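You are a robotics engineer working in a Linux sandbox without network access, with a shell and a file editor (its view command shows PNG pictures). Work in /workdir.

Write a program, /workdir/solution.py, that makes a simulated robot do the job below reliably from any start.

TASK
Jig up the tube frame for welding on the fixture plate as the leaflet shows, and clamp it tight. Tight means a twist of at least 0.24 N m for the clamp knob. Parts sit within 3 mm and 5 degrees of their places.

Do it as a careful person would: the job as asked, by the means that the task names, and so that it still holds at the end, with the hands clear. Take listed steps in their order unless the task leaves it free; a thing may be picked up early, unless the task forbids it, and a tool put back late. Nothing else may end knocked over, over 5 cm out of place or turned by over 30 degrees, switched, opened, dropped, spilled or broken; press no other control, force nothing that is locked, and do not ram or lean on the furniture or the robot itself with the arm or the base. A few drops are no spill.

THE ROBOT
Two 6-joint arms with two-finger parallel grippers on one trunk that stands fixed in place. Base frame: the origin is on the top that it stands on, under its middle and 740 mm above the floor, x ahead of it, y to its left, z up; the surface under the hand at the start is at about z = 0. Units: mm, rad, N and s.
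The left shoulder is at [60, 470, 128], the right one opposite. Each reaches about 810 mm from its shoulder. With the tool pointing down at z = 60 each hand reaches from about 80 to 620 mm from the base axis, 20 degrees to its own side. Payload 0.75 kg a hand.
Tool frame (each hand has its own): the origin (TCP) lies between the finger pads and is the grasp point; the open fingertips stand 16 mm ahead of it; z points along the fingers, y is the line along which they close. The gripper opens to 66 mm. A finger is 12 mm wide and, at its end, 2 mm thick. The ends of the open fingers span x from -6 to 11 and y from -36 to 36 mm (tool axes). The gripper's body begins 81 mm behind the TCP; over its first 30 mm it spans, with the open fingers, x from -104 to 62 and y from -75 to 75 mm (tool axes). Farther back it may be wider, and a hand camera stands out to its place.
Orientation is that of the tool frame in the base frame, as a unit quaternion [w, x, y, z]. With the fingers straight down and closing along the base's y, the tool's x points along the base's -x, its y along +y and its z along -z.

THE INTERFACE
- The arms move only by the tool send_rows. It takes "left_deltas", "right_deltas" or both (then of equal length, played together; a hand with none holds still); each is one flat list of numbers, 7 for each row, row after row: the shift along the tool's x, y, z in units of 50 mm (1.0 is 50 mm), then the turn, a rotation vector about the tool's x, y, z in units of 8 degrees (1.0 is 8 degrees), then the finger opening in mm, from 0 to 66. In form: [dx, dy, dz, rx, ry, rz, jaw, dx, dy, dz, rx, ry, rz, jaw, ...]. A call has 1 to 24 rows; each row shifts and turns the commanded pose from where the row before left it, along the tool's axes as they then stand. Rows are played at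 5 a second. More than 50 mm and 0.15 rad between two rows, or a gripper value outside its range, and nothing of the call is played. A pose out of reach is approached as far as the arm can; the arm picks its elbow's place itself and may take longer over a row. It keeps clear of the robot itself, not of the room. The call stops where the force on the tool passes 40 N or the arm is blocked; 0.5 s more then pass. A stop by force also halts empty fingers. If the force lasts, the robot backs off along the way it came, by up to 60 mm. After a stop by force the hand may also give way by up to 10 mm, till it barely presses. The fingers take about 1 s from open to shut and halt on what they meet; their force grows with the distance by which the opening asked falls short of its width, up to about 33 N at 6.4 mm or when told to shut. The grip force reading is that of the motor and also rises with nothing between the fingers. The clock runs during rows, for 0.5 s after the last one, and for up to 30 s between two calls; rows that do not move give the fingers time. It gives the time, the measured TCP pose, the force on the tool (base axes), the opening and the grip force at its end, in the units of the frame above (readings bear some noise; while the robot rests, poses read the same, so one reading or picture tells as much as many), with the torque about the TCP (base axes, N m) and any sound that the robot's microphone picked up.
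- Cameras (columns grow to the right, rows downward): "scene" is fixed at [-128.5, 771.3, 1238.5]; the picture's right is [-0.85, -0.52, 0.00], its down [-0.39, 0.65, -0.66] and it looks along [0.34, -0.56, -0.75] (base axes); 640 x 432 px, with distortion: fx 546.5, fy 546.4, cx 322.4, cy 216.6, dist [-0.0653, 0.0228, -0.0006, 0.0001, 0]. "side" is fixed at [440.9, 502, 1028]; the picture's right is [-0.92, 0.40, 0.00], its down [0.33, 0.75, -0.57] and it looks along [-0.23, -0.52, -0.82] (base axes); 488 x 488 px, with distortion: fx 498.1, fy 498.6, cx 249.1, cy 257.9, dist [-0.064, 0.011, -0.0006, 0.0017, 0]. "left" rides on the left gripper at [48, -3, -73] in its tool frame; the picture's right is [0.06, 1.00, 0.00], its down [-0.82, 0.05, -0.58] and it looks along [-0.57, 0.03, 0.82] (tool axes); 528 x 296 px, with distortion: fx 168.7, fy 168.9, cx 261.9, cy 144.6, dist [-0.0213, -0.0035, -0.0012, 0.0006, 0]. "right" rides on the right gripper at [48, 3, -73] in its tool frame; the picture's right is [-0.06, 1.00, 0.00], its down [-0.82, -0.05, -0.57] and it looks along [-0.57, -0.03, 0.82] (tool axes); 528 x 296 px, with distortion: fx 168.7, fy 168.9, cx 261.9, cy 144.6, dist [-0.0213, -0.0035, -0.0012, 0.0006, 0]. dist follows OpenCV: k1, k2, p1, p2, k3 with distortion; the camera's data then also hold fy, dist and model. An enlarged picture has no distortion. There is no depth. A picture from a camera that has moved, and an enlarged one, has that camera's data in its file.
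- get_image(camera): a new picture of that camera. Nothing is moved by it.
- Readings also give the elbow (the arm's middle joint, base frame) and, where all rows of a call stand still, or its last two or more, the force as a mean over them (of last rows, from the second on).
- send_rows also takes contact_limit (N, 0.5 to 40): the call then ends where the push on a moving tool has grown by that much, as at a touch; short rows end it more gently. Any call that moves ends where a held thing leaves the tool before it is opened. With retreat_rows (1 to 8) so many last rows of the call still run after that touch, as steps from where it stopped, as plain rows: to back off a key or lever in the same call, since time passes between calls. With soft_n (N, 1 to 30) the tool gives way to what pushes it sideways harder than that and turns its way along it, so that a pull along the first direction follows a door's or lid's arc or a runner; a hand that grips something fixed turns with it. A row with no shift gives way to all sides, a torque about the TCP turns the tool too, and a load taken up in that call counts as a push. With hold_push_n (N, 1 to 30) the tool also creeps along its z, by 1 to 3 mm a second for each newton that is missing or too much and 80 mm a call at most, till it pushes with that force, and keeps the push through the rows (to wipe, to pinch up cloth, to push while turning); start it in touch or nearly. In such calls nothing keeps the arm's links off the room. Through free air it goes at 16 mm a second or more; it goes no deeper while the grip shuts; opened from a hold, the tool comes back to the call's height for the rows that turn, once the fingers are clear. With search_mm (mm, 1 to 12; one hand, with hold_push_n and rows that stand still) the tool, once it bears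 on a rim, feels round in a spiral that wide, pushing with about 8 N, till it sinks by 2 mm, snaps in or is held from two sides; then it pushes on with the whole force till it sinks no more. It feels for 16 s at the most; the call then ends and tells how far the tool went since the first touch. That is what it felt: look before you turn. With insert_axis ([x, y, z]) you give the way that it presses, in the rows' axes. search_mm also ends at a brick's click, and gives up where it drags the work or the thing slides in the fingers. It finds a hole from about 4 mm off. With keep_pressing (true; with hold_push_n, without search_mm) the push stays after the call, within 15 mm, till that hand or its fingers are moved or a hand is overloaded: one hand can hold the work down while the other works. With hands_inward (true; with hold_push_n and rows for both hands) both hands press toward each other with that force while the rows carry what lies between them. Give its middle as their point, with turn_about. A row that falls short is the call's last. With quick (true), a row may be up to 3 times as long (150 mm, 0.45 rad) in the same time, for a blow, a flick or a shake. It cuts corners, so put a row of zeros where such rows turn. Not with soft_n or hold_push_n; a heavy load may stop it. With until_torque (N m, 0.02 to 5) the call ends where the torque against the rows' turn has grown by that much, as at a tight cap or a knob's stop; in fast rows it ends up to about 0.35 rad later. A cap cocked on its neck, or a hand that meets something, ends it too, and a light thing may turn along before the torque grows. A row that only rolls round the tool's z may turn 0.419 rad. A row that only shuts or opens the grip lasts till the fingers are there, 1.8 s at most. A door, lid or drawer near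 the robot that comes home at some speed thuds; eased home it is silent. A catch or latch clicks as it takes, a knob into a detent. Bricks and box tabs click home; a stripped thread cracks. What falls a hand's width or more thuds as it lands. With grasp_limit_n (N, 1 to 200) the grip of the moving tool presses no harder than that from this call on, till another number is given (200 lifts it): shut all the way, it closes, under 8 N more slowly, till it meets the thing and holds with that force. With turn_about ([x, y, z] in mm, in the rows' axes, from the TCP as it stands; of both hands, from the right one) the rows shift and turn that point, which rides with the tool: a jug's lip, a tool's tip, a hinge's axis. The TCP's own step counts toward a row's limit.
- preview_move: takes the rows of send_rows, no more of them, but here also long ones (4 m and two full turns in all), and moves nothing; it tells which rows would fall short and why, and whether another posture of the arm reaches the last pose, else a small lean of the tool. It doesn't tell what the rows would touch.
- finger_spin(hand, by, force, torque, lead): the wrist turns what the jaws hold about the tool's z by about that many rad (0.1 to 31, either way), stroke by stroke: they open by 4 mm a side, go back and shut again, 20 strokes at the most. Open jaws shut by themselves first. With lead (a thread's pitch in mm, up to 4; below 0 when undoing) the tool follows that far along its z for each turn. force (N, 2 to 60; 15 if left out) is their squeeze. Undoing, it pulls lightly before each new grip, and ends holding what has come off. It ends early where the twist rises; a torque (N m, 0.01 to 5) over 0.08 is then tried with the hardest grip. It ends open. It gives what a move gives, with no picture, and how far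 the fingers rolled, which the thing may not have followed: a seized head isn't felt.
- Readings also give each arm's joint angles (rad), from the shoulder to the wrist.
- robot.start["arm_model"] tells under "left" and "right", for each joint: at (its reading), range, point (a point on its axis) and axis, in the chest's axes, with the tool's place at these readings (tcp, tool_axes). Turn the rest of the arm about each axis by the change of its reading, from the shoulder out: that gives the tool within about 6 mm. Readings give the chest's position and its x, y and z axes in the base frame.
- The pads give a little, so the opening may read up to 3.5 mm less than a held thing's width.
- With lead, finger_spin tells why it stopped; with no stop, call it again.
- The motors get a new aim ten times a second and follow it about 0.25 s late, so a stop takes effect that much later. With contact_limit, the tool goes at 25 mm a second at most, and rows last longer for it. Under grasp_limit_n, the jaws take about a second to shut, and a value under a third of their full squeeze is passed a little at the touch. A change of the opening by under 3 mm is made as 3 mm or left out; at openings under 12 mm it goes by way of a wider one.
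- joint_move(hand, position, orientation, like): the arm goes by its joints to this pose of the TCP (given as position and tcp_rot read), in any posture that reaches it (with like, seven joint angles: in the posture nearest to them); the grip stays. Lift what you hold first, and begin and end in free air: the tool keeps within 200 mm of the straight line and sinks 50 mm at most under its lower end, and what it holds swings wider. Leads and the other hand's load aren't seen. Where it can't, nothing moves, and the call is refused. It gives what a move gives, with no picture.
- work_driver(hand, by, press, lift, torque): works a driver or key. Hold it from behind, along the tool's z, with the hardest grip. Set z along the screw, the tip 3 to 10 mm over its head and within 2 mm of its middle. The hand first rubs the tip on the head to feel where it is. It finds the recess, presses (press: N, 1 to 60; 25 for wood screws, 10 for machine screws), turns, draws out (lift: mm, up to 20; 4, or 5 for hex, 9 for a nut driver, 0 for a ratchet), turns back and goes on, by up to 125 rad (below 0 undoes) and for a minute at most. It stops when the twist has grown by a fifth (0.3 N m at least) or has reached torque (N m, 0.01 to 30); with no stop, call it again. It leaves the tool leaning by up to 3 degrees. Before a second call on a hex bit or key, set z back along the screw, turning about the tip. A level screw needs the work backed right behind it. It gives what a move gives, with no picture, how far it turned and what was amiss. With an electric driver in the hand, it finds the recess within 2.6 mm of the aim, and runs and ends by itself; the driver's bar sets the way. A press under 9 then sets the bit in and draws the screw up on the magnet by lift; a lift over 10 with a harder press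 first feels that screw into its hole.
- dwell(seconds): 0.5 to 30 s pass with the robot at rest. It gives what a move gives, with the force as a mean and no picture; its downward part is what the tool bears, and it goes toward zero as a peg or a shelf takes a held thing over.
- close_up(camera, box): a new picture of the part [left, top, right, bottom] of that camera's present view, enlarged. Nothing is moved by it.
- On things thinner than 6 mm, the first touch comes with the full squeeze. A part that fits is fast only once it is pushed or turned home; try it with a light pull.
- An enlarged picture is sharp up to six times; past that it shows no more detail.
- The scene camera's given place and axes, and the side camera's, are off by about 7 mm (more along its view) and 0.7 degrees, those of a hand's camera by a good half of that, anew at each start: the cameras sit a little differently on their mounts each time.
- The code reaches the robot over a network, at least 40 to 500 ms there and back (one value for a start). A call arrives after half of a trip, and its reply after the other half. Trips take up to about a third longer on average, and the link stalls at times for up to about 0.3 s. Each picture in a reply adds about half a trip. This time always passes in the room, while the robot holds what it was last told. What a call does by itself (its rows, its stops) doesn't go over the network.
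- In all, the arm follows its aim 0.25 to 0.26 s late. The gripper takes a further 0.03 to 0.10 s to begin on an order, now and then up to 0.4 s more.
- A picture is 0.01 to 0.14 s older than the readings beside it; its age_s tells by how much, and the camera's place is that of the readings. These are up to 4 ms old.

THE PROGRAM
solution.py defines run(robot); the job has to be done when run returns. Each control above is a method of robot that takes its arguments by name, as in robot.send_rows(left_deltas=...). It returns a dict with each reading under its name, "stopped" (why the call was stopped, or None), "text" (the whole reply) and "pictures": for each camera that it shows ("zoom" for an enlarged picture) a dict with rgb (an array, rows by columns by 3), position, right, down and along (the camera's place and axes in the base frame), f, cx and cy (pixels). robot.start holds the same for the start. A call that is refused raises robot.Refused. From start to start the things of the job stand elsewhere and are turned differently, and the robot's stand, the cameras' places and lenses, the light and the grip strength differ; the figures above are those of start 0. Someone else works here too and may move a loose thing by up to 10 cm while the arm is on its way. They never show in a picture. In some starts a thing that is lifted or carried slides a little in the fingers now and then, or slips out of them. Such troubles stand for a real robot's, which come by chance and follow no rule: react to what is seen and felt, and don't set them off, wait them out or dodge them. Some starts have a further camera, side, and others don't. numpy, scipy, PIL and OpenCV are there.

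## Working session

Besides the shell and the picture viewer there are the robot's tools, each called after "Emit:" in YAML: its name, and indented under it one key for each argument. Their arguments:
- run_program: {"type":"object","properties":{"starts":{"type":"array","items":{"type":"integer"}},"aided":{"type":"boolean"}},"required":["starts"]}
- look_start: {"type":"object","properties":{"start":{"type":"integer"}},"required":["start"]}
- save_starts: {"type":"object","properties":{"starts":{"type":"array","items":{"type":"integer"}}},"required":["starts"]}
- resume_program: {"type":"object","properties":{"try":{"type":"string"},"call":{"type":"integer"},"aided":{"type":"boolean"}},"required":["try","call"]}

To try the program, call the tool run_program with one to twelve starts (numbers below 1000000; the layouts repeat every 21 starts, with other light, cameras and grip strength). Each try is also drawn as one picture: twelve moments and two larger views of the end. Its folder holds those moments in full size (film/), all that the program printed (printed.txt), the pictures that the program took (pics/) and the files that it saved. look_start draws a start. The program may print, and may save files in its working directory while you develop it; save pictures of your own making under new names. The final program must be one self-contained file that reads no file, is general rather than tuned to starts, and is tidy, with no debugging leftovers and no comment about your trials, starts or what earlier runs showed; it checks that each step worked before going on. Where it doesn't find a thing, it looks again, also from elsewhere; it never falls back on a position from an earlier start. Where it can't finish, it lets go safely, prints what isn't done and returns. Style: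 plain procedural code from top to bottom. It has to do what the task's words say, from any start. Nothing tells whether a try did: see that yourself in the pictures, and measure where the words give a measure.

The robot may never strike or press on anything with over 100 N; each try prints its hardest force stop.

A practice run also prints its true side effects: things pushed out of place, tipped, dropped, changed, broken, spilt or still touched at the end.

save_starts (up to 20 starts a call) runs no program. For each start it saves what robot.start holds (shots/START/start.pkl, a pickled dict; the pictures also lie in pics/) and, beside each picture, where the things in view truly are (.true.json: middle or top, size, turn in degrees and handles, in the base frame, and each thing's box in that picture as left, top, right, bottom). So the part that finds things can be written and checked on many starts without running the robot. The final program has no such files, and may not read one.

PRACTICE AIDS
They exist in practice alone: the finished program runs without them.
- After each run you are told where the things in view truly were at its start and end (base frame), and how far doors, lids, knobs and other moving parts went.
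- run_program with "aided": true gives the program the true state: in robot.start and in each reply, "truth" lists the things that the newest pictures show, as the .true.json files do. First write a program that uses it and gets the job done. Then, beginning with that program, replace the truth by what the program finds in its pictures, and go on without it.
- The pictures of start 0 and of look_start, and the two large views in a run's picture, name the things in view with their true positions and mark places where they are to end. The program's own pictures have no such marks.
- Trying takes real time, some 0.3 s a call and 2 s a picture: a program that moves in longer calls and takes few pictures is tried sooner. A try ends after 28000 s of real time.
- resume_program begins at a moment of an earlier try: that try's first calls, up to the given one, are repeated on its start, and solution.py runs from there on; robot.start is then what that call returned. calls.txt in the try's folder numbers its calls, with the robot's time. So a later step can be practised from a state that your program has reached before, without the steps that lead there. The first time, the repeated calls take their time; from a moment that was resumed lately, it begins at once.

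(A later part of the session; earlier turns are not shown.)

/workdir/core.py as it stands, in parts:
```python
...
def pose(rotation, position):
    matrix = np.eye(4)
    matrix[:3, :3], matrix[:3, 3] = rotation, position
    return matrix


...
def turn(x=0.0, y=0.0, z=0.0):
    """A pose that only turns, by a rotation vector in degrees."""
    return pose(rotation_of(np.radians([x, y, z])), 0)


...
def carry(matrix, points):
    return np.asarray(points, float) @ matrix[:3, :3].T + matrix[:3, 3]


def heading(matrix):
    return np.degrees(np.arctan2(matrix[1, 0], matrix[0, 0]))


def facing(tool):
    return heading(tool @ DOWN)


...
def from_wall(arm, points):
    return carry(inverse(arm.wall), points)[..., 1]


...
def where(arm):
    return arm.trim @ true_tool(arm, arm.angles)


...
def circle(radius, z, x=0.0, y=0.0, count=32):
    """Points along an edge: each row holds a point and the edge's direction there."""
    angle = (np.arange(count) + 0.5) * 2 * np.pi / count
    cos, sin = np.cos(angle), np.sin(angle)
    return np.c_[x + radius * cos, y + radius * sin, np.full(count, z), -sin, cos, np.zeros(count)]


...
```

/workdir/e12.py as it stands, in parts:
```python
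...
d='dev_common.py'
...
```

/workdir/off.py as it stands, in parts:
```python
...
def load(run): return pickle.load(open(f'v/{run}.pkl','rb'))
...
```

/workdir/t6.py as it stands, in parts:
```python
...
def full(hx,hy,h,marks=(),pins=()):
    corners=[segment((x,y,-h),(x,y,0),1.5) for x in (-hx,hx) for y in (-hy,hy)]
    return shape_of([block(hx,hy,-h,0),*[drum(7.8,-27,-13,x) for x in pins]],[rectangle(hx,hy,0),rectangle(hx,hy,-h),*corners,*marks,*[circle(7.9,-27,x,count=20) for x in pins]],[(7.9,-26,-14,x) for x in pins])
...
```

Emit:
run_program:
  starts: [20,8,14,15,24,26,27,28,29,30,31,32]

```text
start 20: the program ran to its end; ended at 1243 s after 731 calls; force stops 0; side effects: none; picture: runs/050_start20/film.png
truly, at the start (base frame, mm): round stop middle [404.0, -407.0, 23.0], turned -93.0 degrees; round stop middle [401.0, -464.0, 23.0], turned -93.0 degrees; round stop middle [398.0, -521.0, 23.0], turned -93.0 degrees; round stop middle [459.0, -410.0, 23.0], turned -93.0 degrees; round stop middle [456.0, -467.0, 23.0], turned -93.0 degrees; round stop middle [452.0, -524.0, 23.0], turned -93.0 degrees; fence bar middle [284.0, -401.0, 20.0], turned -93.0 degrees; fence bar middle [281.0, -457.0, 20.0], turned -93.0 degrees; long tube middle [316.0, 5.0, 13.0], turned 0.0 degrees; long tube middle [281.0, 61.0, 13.0], turned 0.0 degrees; short tube middle [245.0, 112.0, 13.0], turned 2.0 degrees; short tube middle [464.0, 123.0, 13.0], turned -15.0 degrees; short tube middle [234.0, 172.0, 13.0], turned 3.0 degrees; clamp strap middle [475.0, -20.0, 5.0], turned -90.0 degrees; clamp strap middle [464.0, -247.0, 5.0], turned -86.0 degrees; clamp knob middle [232.0, -518.0, 41.0], turned -93.0 degrees
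truly, at the end (base frame, mm): round stop middle [400.0, -125.0, 35.0], turned -94.0 degrees; round stop middle [250.0, -175.0, 35.0], turned -96.0 degrees; round stop middle [400.0, -275.0, 35.0], turned -94.0 degrees; round stop middle [200.0, -125.0, 35.0], turned -93.0 degrees; round stop middle [350.0, -225.0, 35.0], turned -98.0 degrees; round stop middle [200.0, -275.0, 35.0], turned -68.0 degrees; fence bar middle [300.0, -75.0, 32.0], turned -90.0 degrees; fence bar middle [300.0, -325.0, 32.0], turned -90.0 degrees; long tube middle [376.0, -200.0, 45.0], turned -90.0 degrees; long tube middle [224.0, -199.0, 45.0], turned 90.0 degrees; short tube middle [302.0, -99.0, 45.0], turned 0.0 degrees; short tube middle [301.0, -199.0, 45.0], turned 1.0 degrees; short tube middle [301.0, -300.0, 45.0], turned 0.0 degrees; clamp strap middle [301.0, -275.0, 62.0], turned 0.0 degrees; clamp strap middle [301.0, -124.0, 62.0], turned -180.0 degrees; clamp knob middle [300.0, -275.0, 60.0], turned -114.0 degrees
Mishap: the stop slipped out of the fingers.
Mishap: the short tube slipped out of the fingers.
The frame is jigged up and clamped.

start 8: the program ran to its end; ended at 1126 s after 689 calls; force stops 0; side effects: none; picture: runs/050_start8/film.png
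truly, at the start (base frame, mm): round stop middle [385.0, -423.0, 23.0], turned -93.0 degrees; round stop middle [382.0, -480.0, 23.0], turned -93.0 degrees; round stop middle [380.0, -536.0, 23.0], turned -93.0 degrees; round stop middle [440.0, -425.0, 23.0], turned -93.0 degrees; round stop middle [437.0, -482.0, 23.0], turned -93.0 degrees; round stop middle [434.0, -539.0, 23.0], turned -93.0 degrees; fence bar middle [265.0, -417.0, 20.0], turned -93.0 degrees; fence bar middle [262.0, -474.0, 20.0], turned -93.0 degrees; long tube middle [187.0, -11.0, 13.0], turned 6.0 degrees; long tube middle [242.0, 45.0, 13.0], turned -2.0 degrees; short tube middle [197.0, 115.0, 13.0], turned 5.0 degrees; short tube middle [403.0, 121.0, 13.0], turned -26.0 degrees; short tube middle [320.0, 211.0, 13.0], turned -8.0 degrees; clamp strap middle [459.0, -52.0, 5.0], turned -82.0 degrees; clamp strap middle [468.0, -264.0, 5.0], turned -84.0 degrees; clamp knob middle [214.0, -535.0, 41.0], turned -93.0 degrees
truly, at the end (base frame, mm): round stop middle [400.0, -125.0, 35.0], turned -95.0 degrees; round stop middle [250.0, -175.0, 35.0], turned -94.0 degrees; round stop middle [400.0, -275.0, 35.0], turned -94.0 degrees; round stop middle [200.0, -125.0, 35.0], turned -93.0 degrees; round stop middle [350.0, -225.0, 35.0], turned -96.0 degrees; round stop middle [200.0, -275.0, 35.0], turned -93.0 degrees; fence bar middle [300.0, -75.0, 32.0], turned -90.0 degrees; fence bar middle [300.0, -325.0, 32.0], turned -90.0 degrees; long tube middle [376.0, -199.0, 45.0], turned 90.0 degrees; long tube middle [224.0, -199.0, 45.0], turned -90.0 degrees; short tube middle [302.0, -99.0, 45.0], turned 0.0 degrees; short tube middle [300.0, -301.0, 45.0], turned 0.0 degrees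; short tube middle [300.0, -199.0, 45.0], turned 0.0 degrees; clamp strap middle [301.0, -275.0, 62.0], turned 180.0 degrees; clamp strap middle [301.0, -125.0, 62.0], turned 180.0 degrees; clamp knob middle [300.0, -275.0, 60.0], turned -87.0 degrees
Mishap: the short tube is not where it was.
The frame is jigged up and clamped.

start 14: the program ran to its end; ended at 1053 s after 683 calls; force stops 0; side effects: none; picture: runs/050_start14/film.png
truly, at the start (base frame, mm): round stop middle [412.0, -417.0, 23.0], turned -89.0 degrees; round stop middle [414.0, -474.0, 23.0], turned -89.0 degrees; round stop middle [415.0, -531.0, 23.0], turned -89.0 degrees; round stop middle [467.0, -416.0, 23.0], turned -89.0 degrees; round stop middle [469.0, -473.0, 23.0], turned -89.0 degrees; round stop middle [470.0, -530.0, 23.0], turned -89.0 degrees; fence bar middle [292.0, -420.0, 20.0], turned -89.0 degrees; fence bar middle [294.0, -477.0, 20.0], turned -89.0 degrees; long tube middle [225.0, -3.0, 13.0], turned -4.0 degrees; long tube middle [287.0, 54.0, 13.0], turned 2.0 degrees; short tube middle [217.0, 120.0, 13.0], turned -1.0 degrees; short tube middle [402.0, 139.0, 13.0], turned -29.0 degrees; short tube middle [224.0, 196.0, 13.0], turned -6.0 degrees; clamp strap middle [486.0, -59.0, 5.0], turned -80.0 degrees; clamp strap middle [479.0, -258.0, 5.0], turned -101.0 degrees; clamp knob middle [250.0, -541.0, 41.0], turned -89.0 degrees
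truly, at the end (base frame, mm): round stop middle [400.0, -125.0, 35.0], turned -89.0 degrees; round stop middle [250.0, -175.0, 35.0], turned -88.0 degrees; round stop middle [400.0, -275.0, 35.0], turned -89.0 degrees; round stop middle [200.0, -125.0, 35.0], turned -88.0 degrees; round stop middle [350.0, -225.0, 35.0], turned -88.0 degrees; round stop middle [200.0, -275.0, 35.0], turned -88.0 degrees; fence bar middle [300.0, -75.0, 32.0], turned -90.0 degrees; fence bar middle [300.0, -325.0, 32.0], turned -90.0 degrees; long tube middle [376.0, -200.0, 45.0], turned -90.0 degrees; long tube middle [225.0, -199.0, 45.0], turned 91.0 degrees; short tube middle [302.0, -301.0, 45.0], turned 0.0 degrees; short tube middle [301.0, -200.0, 45.0], turned 0.0 degrees; short tube middle [302.0, -99.0, 45.0], turned 0.0 degrees; clamp strap middle [299.0, -125.0, 62.0], turned 0.0 degrees; clamp strap middle [300.0, -275.0, 62.0], turned 180.0 degrees; clamp knob middle [300.0, -275.0, 60.0], turned -98.0 degrees
16 found
Mishap: the strap is not where it was.
The frame is jigged up and clamped.

start 15: the program ran to its end; ended at 2345 s after 1409 calls; force stops 0; side effects: none; picture: runs/050_start15/film.png
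truly, at the start (base frame, mm): round stop middle [375.0, -418.0, 23.0], turned -94.0 degrees; round stop middle [371.0, -475.0, 23.0], turned -94.0 degrees; round stop middle [366.0, -532.0, 23.0], turned -94.0 degrees; round stop middle [430.0, -422.0, 23.0], turned -94.0 degrees; round stop middle [425.0, -479.0, 23.0], turned -94.0 degrees; round stop middle [421.0, -536.0, 23.0], turned -94.0 degrees; fence bar middle [255.0, -409.0, 20.0], turned -94.0 degrees; fence bar middle [251.0, -466.0, 20.0], turned -94.0 degrees; long tube middle [278.0, -4.0, 13.0], turned 7.0 degrees; long tube middle [280.0, 61.0, 13.0], turned -1.0 degrees; short tube middle [222.0, 121.0, 13.0], turned 1.0 degrees; short tube middle [389.0, 133.0, 13.0], turned 27.0 degrees; short tube middle [169.0, 176.0, 13.0], turned 2.0 degrees; clamp strap middle [475.0, -49.0, 5.0], turned -81.0 degrees; clamp strap middle [495.0, -296.0, 5.0], turned -89.0 degrees; clamp knob middle [201.0, -526.0, 41.0], turned -94.0 degrees
truly, at the end (base frame, mm): round stop middle [400.0, -125.0, 35.0], turned -95.0 degrees; round stop middle [250.0, -175.0, 35.0], turned -94.0 degrees; round stop middle [400.0, -275.0, 35.0], turned -96.0 degrees; round stop middle [200.0, -125.0, 35.0], turned -91.0 degrees; round stop middle [350.0, -225.0, 35.0], turned -97.0 degrees; round stop middle [200.0, -275.0, 35.0], turned -97.0 degrees; fence bar middle [300.0, -75.0, 32.0], turned -90.0 degrees; fence bar middle [300.0, -325.0, 32.0], turned -90.0 degrees; long tube middle [376.0, -199.0, 45.0], turned 90.0 degrees; long tube middle [224.0, -201.0, 45.0], turned -90.0 degrees; short tube middle [302.0, -199.0, 45.0], turned 0.0 degrees; short tube middle [300.0, -298.0, 45.0], turned 0.0 degrees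; short tube middle [302.0, -99.0, 45.0], turned 0.0 degrees; clamp strap middle [300.0, -125.0, 62.0], turned 180.0 degrees; clamp strap middle [301.0, -275.0, 62.0], turned -180.0 degrees; clamp knob middle [201.0, -526.0, 41.0], turned -94.0 degrees
Mishap: the fence slipped out of the fingers.
Mishap: the fingers missed the short tube.
Mishap: the right arm fell short of a pose.
Mishap: there is no way to take the knob.
Mishap: there is no way to take the knob.
Mishap: there is no way to take the knob.
Mishap: there is no way to take the knob.
Mishap: there is no way to take the knob.
stuck

start 24: the program ran to its end; ended at 971 s after 650 calls; force stops 0; side effects: none; picture: runs/050_start24/film.png
truly, at the start (base frame, mm): round stop middle [374.0, -400.0, 23.0], turned -88.0 degrees; round stop middle [376.0, -457.0, 23.0], turned -88.0 degrees; round stop middle [377.0, -514.0, 23.0], turned -88.0 degrees; round stop middle [429.0, -398.0, 23.0], turned -88.0 degrees; round stop middle [431.0, -455.0, 23.0], turned -88.0 degrees; round stop middle [432.0, -512.0, 23.0], turned -88.0 degrees; fence bar middle [254.0, -403.0, 20.0], turned -88.0 degrees; fence bar middle [256.0, -460.0, 20.0], turned -88.0 degrees; long tube middle [289.0, -3.0, 13.0], turned 1.0 degrees; long tube middle [286.0, 58.0, 13.0], turned -3.0 degrees; short tube middle [207.0, 113.0, 13.0], turned 3.0 degrees; short tube middle [408.0, 136.0, 13.0], turned 22.0 degrees; short tube middle [275.0, 206.0, 13.0], turned 3.0 degrees; clamp strap middle [444.0, -21.0, 5.0], turned -94.0 degrees; clamp strap middle [479.0, -271.0, 5.0], turned -92.0 degrees; clamp knob middle [213.0, -524.0, 41.0], turned -88.0 degrees
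truly, at the end (base frame, mm): round stop middle [200.0, -125.0, 35.0], turned -81.0 degrees; round stop middle [250.0, -175.0, 35.0], turned -88.0 degrees; round stop middle [200.0, -275.0, 35.0], turned -88.0 degrees; round stop middle [400.0, -125.0, 35.0], turned -88.0 degrees; round stop middle [350.0, -225.0, 35.0], turned -87.0 degrees; round stop middle [400.0, -275.0, 35.0], turned -87.0 degrees; fence bar middle [300.0, -75.0, 32.0], turned -90.0 degrees; fence bar middle [300.0, -325.0, 32.0], turned -90.0 degrees; long tube middle [376.0, -199.0, 45.0], turned 90.0 degrees; long tube middle [225.0, -199.0, 45.0], turned -89.0 degrees; short tube middle [302.0, -300.0, 45.0], turned 0.0 degrees; short tube middle [301.0, -201.0, 45.0], turned 0.0 degrees; short tube middle [300.0, -100.0, 45.0], turned 1.0 degrees; clamp strap middle [300.0, -275.0, 62.0], turned 0.0 degrees; clamp strap middle [300.0, -124.0, 62.0], turned 180.0 degrees; clamp knob middle [300.0, -125.0, 60.0], turned -110.0 degrees
The frame is jigged up and clamped.

start 26: the program ran to its end; ended at 1273 s after 751 calls; force stops 0; side effects: none; picture: runs/050_start26/film.png
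truly, at the start (base frame, mm): round stop middle [409.0, -419.0, 23.0], turned -88.0 degrees; round stop middle [411.0, -476.0, 23.0], turned -88.0 degrees; round stop middle [412.0, -533.0, 23.0], turned -88.0 degrees; round stop middle [464.0, -417.0, 23.0], turned -88.0 degrees; round stop middle [466.0, -474.0, 23.0], turned -88.0 degrees; round stop middle [467.0, -531.0, 23.0], turned -88.0 degrees; fence bar middle [289.0, -423.0, 20.0], turned -88.0 degrees; fence bar middle [291.0, -480.0, 20.0], turned -88.0 degrees; long tube middle [288.0, -15.0, 13.0], turned 1.0 degrees; long tube middle [278.0, 48.0, 13.0], turned 7.0 degrees; short tube middle [192.0, 114.0, 13.0], turned -5.0 degrees; short tube middle [505.0, 80.0, 13.0], turned 3.0 degrees; short tube middle [346.0, 169.0, 13.0], turned 6.0 degrees; clamp strap middle [438.0, -48.0, 5.0], turned -88.0 degrees; clamp strap middle [473.0, -240.0, 5.0], turned -100.0 degrees; clamp knob middle [248.0, -545.0, 41.0], turned -88.0 degrees
truly, at the end (base frame, mm): round stop middle [400.0, -125.0, 35.0], turned -89.0 degrees; round stop middle [250.0, -175.0, 35.0], turned -88.0 degrees; round stop middle [400.0, -275.0, 35.0], turned -87.0 degrees; round stop middle [200.0, -125.0, 35.0], turned -84.0 degrees; round stop middle [350.0, -225.0, 35.0], turned -78.0 degrees; round stop middle [200.0, -275.0, 35.0], turned -89.0 degrees; fence bar middle [300.0, -75.0, 32.0], turned -90.0 degrees; fence bar middle [300.0, -325.0, 32.0], turned -90.0 degrees; long tube middle [376.0, -199.0, 45.0], turned 90.0 degrees; long tube middle [224.0, -199.0, 45.0], turned 90.0 degrees; short tube middle [300.0, -301.0, 45.0], turned 0.0 degrees; short tube middle [301.0, -201.0, 45.0], turned 0.0 degrees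; short tube middle [302.0, -99.0, 45.0], turned 0.0 degrees; clamp strap middle [300.0, -275.0, 62.0], turned 0.0 degrees; clamp strap middle [300.0, -124.0, 62.0], turned 180.0 degrees; clamp knob middle [300.0, -275.0, 60.0], turned -126.0 degrees
16 found
Mishap: something is in the way of the fingers.
Mishap: the long tube slipped out of the fingers.
Mishap: stopped in row 24 (right hand): the arm was blocked; the commanded pose is now the measured one.
The frame is jigged up and clamped.

start 27: the program ran to its end; ended at 1223 s after 777 calls; force stops 0; side effects: none; picture: runs/050_start27/film.png
truly, at the start (base frame, mm): round stop middle [424.0, -433.0, 23.0], turned -90.0 degrees; round stop middle [424.0, -490.0, 23.0], turned -90.0 degrees; round stop middle [424.0, -547.0, 23.0], turned -90.0 degrees; round stop middle [479.0, -433.0, 23.0], turned -90.0 degrees; round stop middle [479.0, -490.0, 23.0], turned -90.0 degrees; round stop middle [479.0, -547.0, 23.0], turned -90.0 degrees; fence bar middle [304.0, -434.0, 20.0], turned -90.0 degrees; fence bar middle [304.0, -491.0, 20.0], turned -90.0 degrees; long tube middle [309.0, 0.0, 13.0], turned -4.0 degrees; long tube middle [309.0, 54.0, 13.0], turned 0.0 degrees; short tube middle [228.0, 104.0, 13.0], turned -4.0 degrees; short tube middle [421.0, 135.0, 13.0], turned -2.0 degrees; short tube middle [160.0, 172.0, 13.0], turned 1.0 degrees; clamp strap middle [452.0, -44.0, 5.0], turned -89.0 degrees; clamp strap middle [471.0, -238.0, 5.0], turned -79.0 degrees; clamp knob middle [259.0, -554.0, 41.0], turned -90.0 degrees
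truly, at the end (base frame, mm): round stop middle [400.0, -125.0, 35.0], turned -88.0 degrees; round stop middle [200.0, -275.0, 35.0], turned -89.0 degrees; round stop middle [350.0, -225.0, 35.0], turned -89.0 degrees; round stop middle [200.0, -125.0, 35.0], turned -89.0 degrees; round stop middle [250.0, -175.0, 35.0], turned -89.0 degrees; round stop middle [400.0, -275.0, 35.0], turned -89.0 degrees; fence bar middle [300.0, -75.0, 32.0], turned -90.0 degrees; fence bar middle [300.0, -325.0, 32.0], turned -90.0 degrees; long tube middle [376.0, -201.0, 45.0], turned -90.0 degrees; long tube middle [225.0, -199.0, 45.0], turned 90.0 degrees; short tube middle [302.0, -300.0, 45.0], turned 0.0 degrees; short tube middle [302.0, -200.0, 45.0], turned 0.0 degrees; short tube middle [300.0, -99.0, 45.0], turned 0.0 degrees; clamp strap middle [300.0, -124.0, 62.0], turned -180.0 degrees; clamp strap middle [300.0, -275.0, 62.0], turned -180.0 degrees; clamp knob middle [300.0, -275.0, 60.0], turned -129.0 degrees
16 found
Mishap: the knob does not go into its place.
The frame is jigged up and clamped.

start 28: the program ran to its end; ended at 1103 s after 686 calls; force stops 0; side effects: none; picture: runs/050_start28/film.png
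truly, at the start (base frame, mm): round stop middle [395.0, -400.0, 23.0], turned -89.0 degrees; round stop middle [397.0, -457.0, 23.0], turned -89.0 degrees; round stop middle [398.0, -514.0, 23.0], turned -89.0 degrees; round stop middle [450.0, -398.0, 23.0], turned -89.0 degrees; round stop middle [452.0, -455.0, 23.0], turned -89.0 degrees; round stop middle [453.0, -512.0, 23.0], turned -89.0 degrees; fence bar middle [275.0, -402.0, 20.0], turned -89.0 degrees; fence bar middle [277.0, -459.0, 20.0], turned -89.0 degrees; long tube middle [246.0, -14.0, 13.0], turned 1.0 degrees; long tube middle [282.0, 36.0, 13.0], turned -2.0 degrees; short tube middle [255.0, 98.0, 13.0], turned -10.0 degrees; short tube middle [472.0, 121.0, 13.0], turned -14.0 degrees; short tube middle [181.0, 193.0, 13.0], turned 4.0 degrees; clamp strap middle [486.0, -27.0, 5.0], turned -86.0 degrees; clamp strap middle [481.0, -245.0, 5.0], turned -98.0 degrees; clamp knob middle [233.0, -523.0, 41.0], turned -89.0 degrees
truly, at the end (base frame, mm): round stop middle [400.0, -125.0, 35.0], turned -88.0 degrees; round stop middle [250.0, -175.0, 35.0], turned -88.0 degrees; round stop middle [400.0, -275.0, 35.0], turned -88.0 degrees; round stop middle [200.0, -125.0, 35.0], turned -88.0 degrees; round stop middle [350.0, -225.0, 35.0], turned -89.0 degrees; round stop middle [200.0, -275.0, 35.0], turned -89.0 degrees; fence bar middle [300.0, -75.0, 32.0], turned -90.0 degrees; fence bar middle [300.0, -325.0, 32.0], turned -90.0 degrees; long tube middle [376.0, -200.0, 45.0], turned 90.0 degrees; long tube middle [224.0, -199.0, 45.0], turned -90.0 degrees; short tube middle [302.0, -300.0, 45.0], turned 0.0 degrees; short tube middle [301.0, -99.0, 45.0], turned 0.0 degrees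; short tube middle [301.0, -199.0, 45.0], turned 0.0 degrees; clamp strap middle [300.0, -125.0, 62.0], turned 0.0 degrees; clamp strap middle [300.0, -275.0, 62.0], turned 180.0 degrees; clamp knob middle [300.0, -275.0, 60.0], turned -112.0 degrees
The frame is jigged up and clamped.

start 29: the program ran to its end; ended at 481 s after 305 calls; force stops 0; side effects: none; picture: runs/050_start29/film.png
truly, at the start (base frame, mm): round stop middle [385.0, -423.0, 23.0], turned -93.0 degrees; round stop middle [382.0, -480.0, 23.0], turned -93.0 degrees; round stop middle [380.0, -536.0, 23.0], turned -93.0 degrees; round stop middle [440.0, -425.0, 23.0], turned -93.0 degrees; round stop middle [437.0, -482.0, 23.0], turned -93.0 degrees; round stop middle [434.0, -539.0, 23.0], turned -93.0 degrees; fence bar middle [265.0, -417.0, 20.0], turned -93.0 degrees; fence bar middle [262.0, -474.0, 20.0], turned -93.0 degrees; long tube middle [187.0, -11.0, 13.0], turned 6.0 degrees; long tube middle [242.0, 45.0, 13.0], turned -2.0 degrees; short tube middle [197.0, 115.0, 13.0], turned 5.0 degrees; short tube middle [403.0, 121.0, 13.0], turned -26.0 degrees; short tube middle [320.0, 211.0, 13.0], turned -8.0 degrees; clamp strap middle [459.0, -52.0, 5.0], turned -82.0 degrees; clamp strap middle [468.0, -264.0, 5.0], turned -84.0 degrees; clamp knob middle [214.0, -535.0, 41.0], turned -93.0 degrees
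truly, at the end (base frame, mm): round stop middle [400.0, -125.0, 35.0], turned -93.0 degrees; round stop middle [250.0, -175.0, 35.0], turned -94.0 degrees; round stop middle [400.0, -275.0, 35.0], turned -93.0 degrees; round stop middle [200.0, -125.0, 35.0], turned -93.0 degrees; round stop middle [350.0, -225.0, 35.0], turned -98.0 degrees; round stop middle [200.0, -275.0, 35.0], turned -93.0 degrees; fence bar middle [300.0, -75.0, 32.0], turned -90.0 degrees; fence bar middle [263.0, -477.0, 26.0], turned -92.0 degrees; long tube middle [187.0, -11.0, 13.0], turned 6.0 degrees; long tube middle [242.0, 45.0, 13.0], turned -2.0 degrees; short tube middle [197.0, 115.0, 13.0], turned 5.0 degrees; short tube middle [403.0, 121.0, 13.0], turned -26.0 degrees; short tube middle [320.0, 211.0, 13.0], turned -8.0 degrees; clamp strap middle [459.0, -52.0, 5.0], turned -82.0 degrees; clamp strap middle [468.0, -264.0, 5.0], turned -84.0 degrees; clamp knob middle [214.0, -535.0, 41.0], turned -92.0 degrees
Mishap: the stop slipped out of the fingers.
Mishap: the fence slipped out of the fingers.
Mishap: stopped in row 4 (right hand): the arm was blocked; the commanded pose is now the measured one.
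Mishap: the fence is not where it was.
Mishap: stopped in row 9 (right hand): the arm was blocked (upper arm on something outside); the commanded pose is now the measured one.
Mishap: stopped in row 3 (right hand): the arm was blocked; the commanded pose is now the measured one.
Mishap: the fence is not where it was.
stuck

start 30: the program ran to its end; ended at 981 s after 654 calls; force stops 0; side effects: none; picture: runs/050_start30/film.png
truly, at the start (base frame, mm): round stop middle [421.0, -416.0, 23.0], turned -90.0 degrees; round stop middle [421.0, -473.0, 23.0], turned -90.0 degrees; round stop middle [420.0, -530.0, 23.0], turned -90.0 degrees; round stop middle [476.0, -416.0, 23.0], turned -90.0 degrees; round stop middle [476.0, -473.0, 23.0], turned -90.0 degrees; round stop middle [475.0, -530.0, 23.0], turned -90.0 degrees; fence bar middle [301.0, -415.0, 20.0], turned -90.0 degrees; fence bar middle [301.0, -472.0, 20.0], turned -90.0 degrees; long tube middle [222.0, -13.0, 13.0], turned -4.0 degrees; long tube middle [282.0, 53.0, 13.0], turned 4.0 degrees; short tube middle [241.0, 114.0, 13.0], turned 2.0 degrees; short tube middle [382.0, 142.0, 13.0], turned -1.0 degrees; short tube middle [224.0, 185.0, 13.0], turned 13.0 degrees; clamp strap middle [465.0, -42.0, 5.0], turned -90.0 degrees; clamp strap middle [474.0, -286.0, 5.0], turned -95.0 degrees; clamp knob middle [255.0, -535.0, 41.0], turned -90.0 degrees
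truly, at the end (base frame, mm): round stop middle [400.0, -125.0, 35.0], turned -91.0 degrees; round stop middle [250.0, -175.0, 35.0], turned -90.0 degrees; round stop middle [400.0, -275.0, 35.0], turned -90.0 degrees; round stop middle [200.0, -125.0, 35.0], turned -82.0 degrees; round stop middle [350.0, -225.0, 35.0], turned -92.0 degrees; round stop middle [200.0, -275.0, 35.0], turned -91.0 degrees; fence bar middle [300.0, -75.0, 32.0], turned -90.0 degrees; fence bar middle [300.0, -325.0, 32.0], turned -90.0 degrees; long tube middle [376.0, -199.0, 45.0], turned -90.0 degrees; long tube middle [225.0, -199.0, 45.0], turned 90.0 degrees; short tube middle [301.0, -300.0, 45.0], turned 0.0 degrees; short tube middle [300.0, -200.0, 45.0], turned 0.0 degrees; short tube middle [302.0, -99.0, 45.0], turned 0.0 degrees; clamp strap middle [300.0, -125.0, 62.0], turned 0.0 degrees; clamp strap middle [300.0, -275.0, 62.0], turned 180.0 degrees; clamp knob middle [300.0, -275.0, 60.0], turned -108.0 degrees
Mishap: the stop is not where it was.
The frame is jigged up and clamped.

start 31: the program ran to its end; ended at 989 s after 662 calls; force stops 0; side effects: none; picture: runs/050_start31/film.png
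truly, at the start (base frame, mm): round stop middle [384.0, -409.0, 23.0], turned -95.0 degrees; round stop middle [379.0, -466.0, 23.0], turned -95.0 degrees; round stop middle [374.0, -523.0, 23.0], turned -95.0 degrees; round stop middle [439.0, -414.0, 23.0], turned -95.0 degrees; round stop middle [434.0, -471.0, 23.0], turned -95.0 degrees; round stop middle [429.0, -528.0, 23.0], turned -95.0 degrees; fence bar middle [264.0, -399.0, 20.0], turned -95.0 degrees; fence bar middle [259.0, -456.0, 20.0], turned -95.0 degrees; long tube middle [320.0, 8.0, 13.0], turned -1.0 degrees; long tube middle [279.0, 56.0, 13.0], turned 1.0 degrees; short tube middle [233.0, 101.0, 13.0], turned -1.0 degrees; short tube middle [416.0, 132.0, 13.0], turned 12.0 degrees; short tube middle [148.0, 147.0, 13.0], turned 4.0 degrees; clamp strap middle [487.0, -30.0, 5.0], turned -84.0 degrees; clamp strap middle [464.0, -224.0, 5.0], turned -106.0 degrees; clamp knob middle [209.0, -515.0, 41.0], turned -95.0 degrees
truly, at the end (base frame, mm): round stop middle [400.0, -125.0, 35.0], turned -94.0 degrees; round stop middle [250.0, -175.0, 35.0], turned -94.0 degrees; round stop middle [400.0, -275.0, 35.0], turned -93.0 degrees; round stop middle [200.0, -125.0, 35.0], turned -94.0 degrees; round stop middle [350.0, -225.0, 35.0], turned -94.0 degrees; round stop middle [200.0, -275.0, 35.0], turned -93.0 degrees; fence bar middle [300.0, -325.0, 32.0], turned -90.0 degrees; fence bar middle [300.0, -75.0, 32.0], turned -90.0 degrees; long tube middle [376.0, -201.0, 45.0], turned -90.0 degrees; long tube middle [225.0, -199.0, 45.0], turned 90.0 degrees; short tube middle [302.0, -99.0, 45.0], turned 0.0 degrees; short tube middle [301.0, -301.0, 45.0], turned 0.0 degrees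; short tube middle [301.0, -200.0, 45.0], turned 0.0 degrees; clamp strap middle [300.0, -125.0, 62.0], turned 0.0 degrees; clamp strap middle [300.0, -275.0, 62.0], turned 180.0 degrees; clamp knob middle [300.0, -275.0, 60.0], turned -114.0 degrees
The frame is jigged up and clamped.

start 32: the program ran to its end; ended at 970 s after 639 calls; force stops 0; side effects: none; picture: runs/050_start32/film.png
truly, at the start (base frame, mm): round stop middle [421.0, -405.0, 23.0], turned -90.0 degrees; round stop middle [421.0, -462.0, 23.0], turned -90.0 degrees; round stop middle [421.0, -519.0, 23.0], turned -90.0 degrees; round stop middle [476.0, -405.0, 23.0], turned -90.0 degrees; round stop middle [476.0, -462.0, 23.0], turned -90.0 degrees; round stop middle [476.0, -519.0, 23.0], turned -90.0 degrees; fence bar middle [301.0, -405.0, 20.0], turned -90.0 degrees; fence bar middle [301.0, -462.0, 20.0], turned -90.0 degrees; long tube middle [283.0, 4.0, 13.0], turned 2.0 degrees; long tube middle [299.0, 56.0, 13.0], turned 3.0 degrees; short tube middle [153.0, 113.0, 13.0], turned -1.0 degrees; short tube middle [323.0, 117.0, 13.0], turned 0.0 degrees; short tube middle [252.0, 207.0, 13.0], turned -1.0 degrees; clamp strap middle [472.0, -31.0, 5.0], turned -84.0 degrees; clamp strap middle [475.0, -230.0, 5.0], turned -90.0 degrees; clamp knob middle [256.0, -525.0, 41.0], turned -90.0 degrees
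truly, at the end (base frame, mm): round stop middle [400.0, -125.0, 35.0], turned -90.0 degrees; round stop middle [250.0, -175.0, 35.0], turned -91.0 degrees; round stop middle [400.0, -275.0, 35.0], turned -91.0 degrees; round stop middle [200.0, -125.0, 35.0], turned -90.0 degrees; round stop middle [350.0, -225.0, 35.0], turned -92.0 degrees; round stop middle [200.0, -275.0, 35.0], turned -90.0 degrees; fence bar middle [300.0, -75.0, 32.0], turned -90.0 degrees; fence bar middle [300.0, -325.0, 32.0], turned -90.0 degrees; long tube middle [376.0, -199.0, 45.0], turned 90.0 degrees; long tube middle [225.0, -199.0, 45.0], turned 91.0 degrees; short tube middle [302.0, -199.0, 45.0], turned 0.0 degrees; short tube middle [301.0, -301.0, 45.0], turned 0.0 degrees; short tube middle [302.0, -99.0, 45.0], turned 0.0 degrees; clamp strap middle [300.0, -274.0, 62.0], turned 0.0 degrees; clamp strap middle [299.0, -125.0, 62.0], turned 180.0 degrees; clamp knob middle [300.0, -275.0, 60.0], turned -116.0 degrees
The frame is jigged up and clamped.
```

```bash
cd /workdir
echo ==29; cut -c1-200 runs/050_start29/notes.txt | grep -v -E "bring|twist|trim|wiggle|seated" | sed -n '/STATE 7 /,$p' | head -50
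```

```text
==29
152 STATE 7 call 243
153 examine fence sh0.80 n290 #80
157 grasp fence [-0.1 0.4 -1.7 0.2 -0.3 0.0] 23.3 pitch 0 yaw -3
157 grip fence sh0.73 n96 #81 [0.1 -0.5 -0.0 0.0 -0.1 -0.1] / 0.73 0.73
158 TROUBLE right the fence slipped out of the fingers [265.0 -437.4 96.7] 0.0 rows 8 [1.8 -0.2 0.2] [-0.4 0.7 0.6] 
158 FAIL fence the fence slipped out of the fingers call 256
158 STATE 51 call 256
161 TROUBLE right stopped in row 4 (right hand): the arm was blocked; the commanded pose is now the measured [212.6 -445.2 142.5] 65.9 rows 5 [-4.5 -3.8 -2.7] [-0.6 2.3 -0.3] 
161 FAIL fence stopped in row 4 (right hand): the arm was blocked; the commanded pose is now th call 266
161 STATE 52 call 266
164 examine fence sh0.44 n162 #89
164 FAIL fence the fence is not where it was call 278
164 STATE 53 call 278
167 TROUBLE right stopped in row 9 (right hand): the arm was blocked (upper arm on something outside); the c [196.5 -452.8 169.1] 65.9 rows 10 [-2.9 0.7 -1.8] [-1.2 1.2 -0.2] 
167 FAIL fence stopped in row 9 (right hand): the arm was blocked (upper arm on something outsi call 288
167 STATE 54 call 288
167 TROUBLE right stopped in row 3 (right hand): the arm was blocked; the commanded pose is now the measured [208.7 -442.5 170.2] 65.9 rows 12 [6.1 2.6 2.8] [0.1 -1.8 0.5] 
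167 FAIL fence stopped in row 3 (right hand): the arm was blocked; the commanded pose is now th call 292
167 STATE 55 call 292
170 examine fence sh0.46 n168 #98
170 FAIL fence the fence is not where it was call 304
170 STATE 56 call 304
```

```bash
cd /workdir; echo ==15; cut -c1-260 runs/050_start15/notes.txt | grep -v -E "bring|twist|trim|wiggle|seated|measure knob" | sed -n '/STATE 15 /,$p' | head -50; grep -E "FAIL|TROUBLE" runs/050_start15/notes.txt | head -4 | cut -c1-400
```

```text
==15
371 STATE 15 call 564
372 examine knob sh0.66 n85 #160
376 grasp knob [-0.1 0.3 -0.7 0.1 0.0 0.1] 34.7 pitch 35 yaw -90
376 grip knob sh0.81 n88 #161 [-0.3 -0.1 -0.3 -0.1 0.0 0.0] / 0.81 0.81
379 grip knob sh0.91 n164 #163 [0.3 -0.0 -0.3 -0.1 0.3 0.2] / 0.91 0.91
379 strap knob sh0.92 n179 #163 [0.2 0.4 -0.1 0.0 0.0 -0.2]
434 STATE 16 call 647
435 examine knob sh0.77 n100 #173
437 TROUBLE right the right arm fell short of a pose [195.2 -521.0 84.9] 56.0 rows 6 [-0.4 0.1 3.2] [-0.7 0.9 0.0] 1.342, 2.503]
right_elbow: [24.0, -478.9, 432.0]
right hand out of reach, approached as far as the arm can: row 4 (row 4: the arm would meet the robot's body; short by 6.0 mm and 0.0 rad)
right joints allow a turn about the tool's z of: [0.0, 0.0]
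chest position: [0.2, 0.1, 128.1]
chest axes: [[1.0, 0.0, 0.0], [0.0, 1.0, 0.0], [
437 FAIL knob the right arm fell short of a pose call 658
437 STATE 52 call 658
442 pin knob sh0.55 n260 #178 [193.9 -522.2 68.9] [-0.0 1.9 57.0] -3.5
443 FAIL knob there is no way to take the knob call 804
443 STATE 53 call 804
447 pin knob sh0.54 n251 #183 [193.8 -522.3 68.9] [-0.1 -0.9 57.0] -4.3
448 FAIL knob there is no way to take the knob call 955
448 STATE 54 call 955
452 pin knob sh0.57 n258 #188 [193.8 -522.4 69.5] [1.4 -1.3 57.0] -3.8
453 FAIL knob there is no way to take the knob call 1106
453 STATE 55 call 1106
457 pin knob sh0.54 n232 #193 [193.1 -522.4 68.9] [0.3 -1.3 57.0] -4.0
458 FAIL knob there is no way to take the knob call 1257
458 STATE 56 call 1257
462 pin knob sh0.54 n257 #198 [193.8 -522.1 69.0] [0.0 1.8 57.0] -3.8
463 FAIL knob there is no way to take the knob call 1408
463 STATE 57 call 1408
131 TROUBLE right the fence slipped out of the fingers [241.0 -405.2 57.3] 0.0 rows 5 [-1.3 0.0 0.1] [-0.3 -1.2 0.2] 
131 FAIL fence the fence slipped out of the fingers call 210
234 FAIL short tube the fingers missed the short tube call 363
437 TROUBLE right the right arm fell short of a pose [195.2 -521.0 84.9] 56.0 rows 6 [-0.4 0.1 3.2] [-0.7 0.9 0.0] 1.342, 2.503]
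```

```bash
cd /workdir; grep -E "FAIL|TROUBLE|STATE 5" runs/050_start26/notes.txt | cut -c1-260; cat > an52.py <<'EOF'
import pickle,sys,numpy as np
from core import *
np.set_printoptions(suppress=True,linewidth=200,precision=2)
for a in sys.argv[1:]:
    run,k=a.split(':');job,n=pickle.load(open('runs/%s/state_%02d.pkl'%(run,int(k)),'rb'))
    for arm in (job.right,job.left):
        q=arm.angles;side=1 if arm.name=='right' else -1;W=where(arm)
        knee=arm.points[1]+carry(turn(z=side*np.degrees(q[0])),[300*np.sin(q[1]),0,0])
        print(a,arm.name,'q',q,'tcp',W[:3,3],'yaw %.0f'%facing(W),'z',W[:3,2],'knee',knee[:2],'d %.0f'%from_wall(arm,knee),'wrist %.0f'%from_wall(arm,carry(W,[0,0,-200])))
    print('   wall',job.right.wall[:2,3],'%.1f'%heading(job.right.wall),'plate',job.plate.pose[:2,3],'%.1f'%heading(job.plate.pose),'shoulder',job.right.points[1],'shoulder from wall %.0f'%from_wall(job.right,job.right.points[1]))
EOF
python3 an52.py 050_start29:52 050_start29:54 050_start29:55 050_start26:52 050_start15:52
```

```text
119 STATE 5 call 181
180 FAIL long tube something is in the way of the fingers call 271
180 STATE 50 call 271
196 TROUBLE right the long tube slipped out of the fingers [365.9 -63.1 146.1] 0.0 rows 30 [2.5 3.3 1.9] [-1.5 0.5 -0.1] 
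196 FAIL long tube the long tube slipped out of the fingers call 306
196 STATE 51 call 306
210 TROUBLE right stopped in row 24 (right hand): the arm was blocked; the commanded pose is now the measure [361.2 -68.3 156.3] 38.5 rows 32 [-8.9 -7.6 -3.7] [3.4 1.2 -5.8] 
210 FAIL long tube stopped in row 24 (right hand): the arm was blocked; the commanded pose is now t call 334
210 STATE 52 call 334
050_start29:52 right q [ 0.4  -0.61  2.41 -0.15  1.43 -1.  ] tcp [ 212.63 -445.16  142.52] yaw 88 z [-0.02 -0.21 -0.98] knee [ -97.83 -537.22] d 60 wrist 196
050_start29:52 left q [ 0.1  -0.43  1.94 -0.    1.63  0.08] tcp [295.88 440.92 243.3 ] yaw 0 z [ 0.02  0.   -1.  ] knee [-63.71 482.96] d 1183 wrist 1141
   wall [ 400.   -601.67] -0.5 plate [ 302.02 -205.58] -0.6 shoulder [  60.  -470.   127.9] shoulder from wall 128
050_start29:54 right q [ 0.33 -0.7   2.37 -0.1   1.55 -1.15] tcp [ 196.51 -452.77  169.14] yaw 90 z [-0.03 -0.16 -0.99] knee [-123.4 -532.4] d 64 wrist 178
050_start29:54 left q [ 0.1  -0.43  1.94 -0.    1.63  0.08] tcp [296.26 441.19 243.64] yaw 1 z [ 0.02  0.   -1.  ] knee [-63.48 482.72] d 1183 wrist 1141
   wall [ 400.   -601.67] -0.5 plate [ 302.02 -205.58] -0.6 shoulder [  60.  -470.   127.9] shoulder from wall 128
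050_start29:55 right q [ 0.37 -0.64  2.33 -0.1   1.53 -1.1 ] tcp [ 208.68 -442.49  170.17] yaw 90 z [-0.03 -0.16 -0.99] knee [-107.69 -534.41] d 62 wrist 189
050_start29:55 left q [ 0.1  -0.43  1.94 -0.    1.63  0.08] tcp [296.29 441.27 243.51] yaw 1 z [ 0.02  0.   -1.  ] knee [-63.35 482.66] d 1183 wrist 1141
   wall [ 400.   -601.67] -0.5 plate [ 302.02 -205.58] -0.6 shoulder [  60.  -470.   127.9] shoulder from wall 128
050_start26:52 right q [ 0.9   0.44  1.21  0.12  1.4  -0.  ] tcp [361.18 -68.3  156.32] yaw 54 z [ 0.    0.13 -0.99] knee [ 139.23 -371.04] d 226 wrist 505
050_start26:52 left q [ 0.09 -0.44  1.95  0.03  1.64  0.1 ] tcp [296.91 440.13 243.85] yaw 0 z [ 0.02 -0.01 -1.  ] knee [-68.39 481.16] d 1181 wrist 1142
   wall [ 400.   -601.08] -1.0 plate [ 305.1  -206.37] -0.7 shoulder [  60.  -470.   127.9] shoulder from wall 125
050_start15:52 right q [ 0.25 -0.32  2.55 -0.47  1.34  2.5 ] tcp [ 195.17 -521.03   84.88] yaw -120 z [-0.29 -0.5  -0.82] knee [ -30.96 -492.82] d 102 wrist 170
050_start15:52 left q [ 0.11 -0.33  1.88  0.03  1.63  0.11] tcp [297.11 441.53 236.62] yaw -0 z [-0.01  0.   -1.  ] knee [-35.41 480.5 ] d 1181 wrist 1141
   wall [ 400.   -589.48] 0.7 plate [ 289.58 -196.74] 0.3 shoulder [  60.  -470.   128.1] shoulder from wall 124
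```

View /workdir/runs/050_start29/film.png

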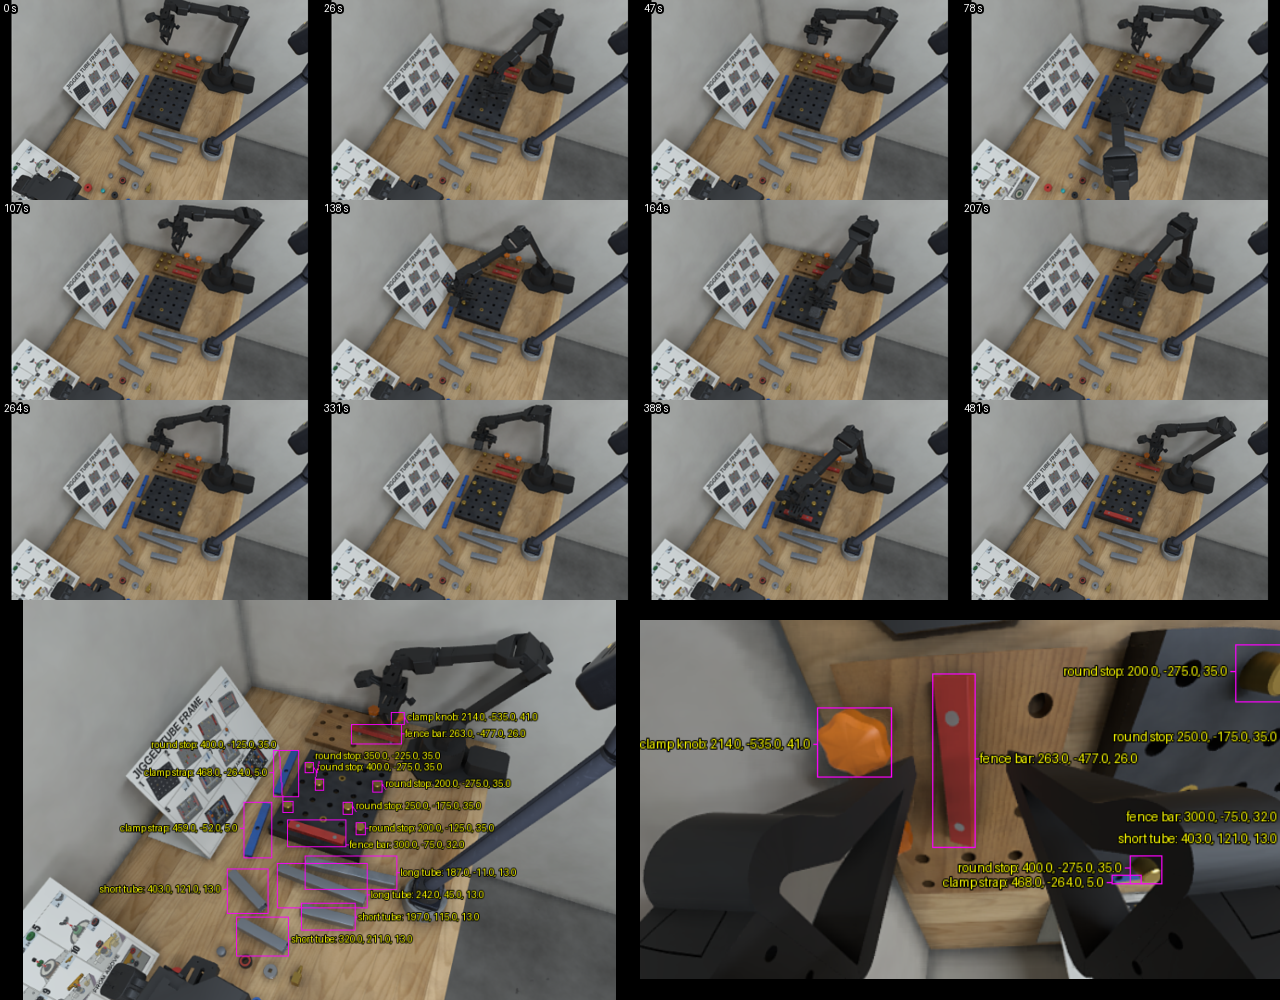

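```bash
cd /workdir; cat > an53.py <<'EOF'
import pickle,glob,numpy as np,os,re
from core import *
np.set_printoptions(suppress=True,linewidth=200,precision=2)
rows=[]
for f in sorted(glob.glob('runs/0[2-5]*/log.pkl')):
    try: d=pickle.load(open(f,'rb'))
    except Exception: continue
    if 'plate' not in d.get('more',{}): continue
    P=d['more']['plate'];cal=d['more']['right']
    if len(cal)!=22: continue
    for c in d['calls']:
        if c['arm']=='right': rows.append((*c['angles'],heading(P),*P[:2,3],cal[1],0))
    for s in glob.glob(os.path.dirname(f)+'/state_5*.pkl'):
        k=int(s[-6:-4]);L=open(os.path.dirname(f)+'/notes.txt').read().split('\n')
        i=[n for n,l in enumerate(L) if 'STATE %d '%k in l]
        if i and 'blocked' in L[i[0]-1]:
            try: job,_=pickle.load(open(s,'rb'))
            except Exception: continue
            rows.append((*job.right.angles,heading(P),*P[:2,3],cal[1],1));print(s,job.right.angles,L[i[0]-1][:110])
pickle.dump(np.array(rows),open('v/post.pkl','wb'));print(len(rows))
EOF
time python3 an53.py
```

```text
runs/026_start3/state_53.pkl [ 0.49 -0.55  2.36 -0.52  1.63  2.09] 379 FAIL knob stopped in row 3 (right hand): the arm was blocked; the commanded pose is now th call 549
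runs/026_start3/state_52.pkl [ 0.45 -0.59  2.39 -0.57  1.62  2.09] 379 FAIL knob stopped in row 6 (right hand): the arm was blocked (upper arm on something outsi call 546
runs/050_start26/state_52.pkl [ 0.9   0.44  1.21  0.12  1.4  -0.  ] 210 FAIL long tube stopped in row 24 (right hand): the arm was blocked; the commanded pose is now t call 334
runs/050_start29/state_54.pkl [ 0.33 -0.7   2.37 -0.1   1.55 -1.15] 167 FAIL fence stopped in row 9 (right hand): the arm was blocked (upper arm on something outsi call 288
runs/050_start29/state_55.pkl [ 0.37 -0.64  2.33 -0.1   1.53 -1.1 ] 167 FAIL fence stopped in row 3 (right hand): the arm was blocked; the commanded pose is now th call 292
runs/050_start29/state_52.pkl [ 0.4  -0.61  2.41 -0.15  1.43 -1.  ] 161 FAIL fence stopped in row 4 (right hand): the arm was blocked; the commanded pose is now th call 266
25140
real	0m9.047s
user	0m3.617s
sys	0m3.306s
```

```bash
cd /workdir; cat > an54.py <<'EOF'
import pickle,numpy as np,cv2
np.set_printoptions(suppress=True,linewidth=200,precision=2)
R=pickle.load(open('v/post.pkl','rb'))
q0=R[:,0]-np.radians(R[:,6]);q1=R[:,1]+R[:,9];b=R[:,10]>0
img=np.full((600,800,3),255,np.uint8)
px=lambda a,c:(int((a+0.3)*470),int(40+(-c+0.1)*520))
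for a in np.arange(-0.2,1.4,0.2): cv2.line(img,px(a,0.1),px(a,-1),(220,220,220));cv2.putText(img,'%.1f'%a,px(a,0.12),0,0.4,(0,0,0))
for c in np.arange(-1,0.1,0.1): cv2.line(img,px(-0.3,c),px(1.4,c),(220,220,220));cv2.putText(img,'%.1f'%c,px(-0.3,c),0,0.4,(0,0,0))
for a,c,k in zip(q0,q1,b): cv2.circle(img,px(a,c),4 if k else 1,(0,0,255) if k else (120,60,0),-1)
for hw,back,lim,col in((0,0,56,(0,160,0)),(56,18,0,(200,0,200)),(56,18,11,(255,150,255))):
    for a in np.arange(0.15,1.4,0.005):
        s=(lim-125+hw*np.cos(a)+back*np.sin(a))/np.sin(a)/300
        if abs(s)<1: cv2.circle(img,px(a,np.arcsin(s)),1,col,-1)
cv2.imwrite('v/a.png',img)
d=125+300*np.sin(q1)*np.sin(q0)
print('blocked',np.c_[q0,q1,d][b])
for lo in np.arange(0.1,1.3,0.1):
    m=(q0>lo)&(q0<lo+0.1)&~b;i=np.argsort(d[m])[:3];print('%.1f'%lo,d[m][i],q1[m][i])
EOF
python3 an54.py
```

```text
blocked [[  0.48  -0.55  51.86]
 [  0.44  -0.59  53.12]
 [  0.91   0.44 225.84]
 [  0.34  -0.7   60.8 ]
 [  0.38  -0.64  58.96]
 [  0.41  -0.61  56.25]]
0.1 [90.22 92.57 93.37] [-0.66 -0.58 -0.8 ]
0.2 [65.34 65.38 66.73] [-0.82 -0.89 -1.03]
0.3 [62.28 62.36 62.56] [-0.61 -0.61 -0.57]
0.4 [43.46 44.2  45.21] [-0.64 -0.63 -0.63]
0.5 [62.37 75.61 76.69] [-0.42 -0.31 -0.33]
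0.6 [66.01 66.05 66.61] [-0.34 -0.35 -0.32]
0.7 [56.47 57.87 59.31] [-0.33 -0.32 -0.31]
0.8 [45.98 49.67 50.07] [-0.34 -0.33 -0.33]
0.9 [44.84 47.72 51.02] [-0.33 -0.32 -0.31]
1.0 [59.48 68.74 70.17] [-0.25 -0.22 -0.22]
1.1 [56.32 56.32 56.53] [-0.25 -0.25 -0.25]
1.2 [61.91 62.1  62.76] [-0.23 -0.23 -0.22]
```

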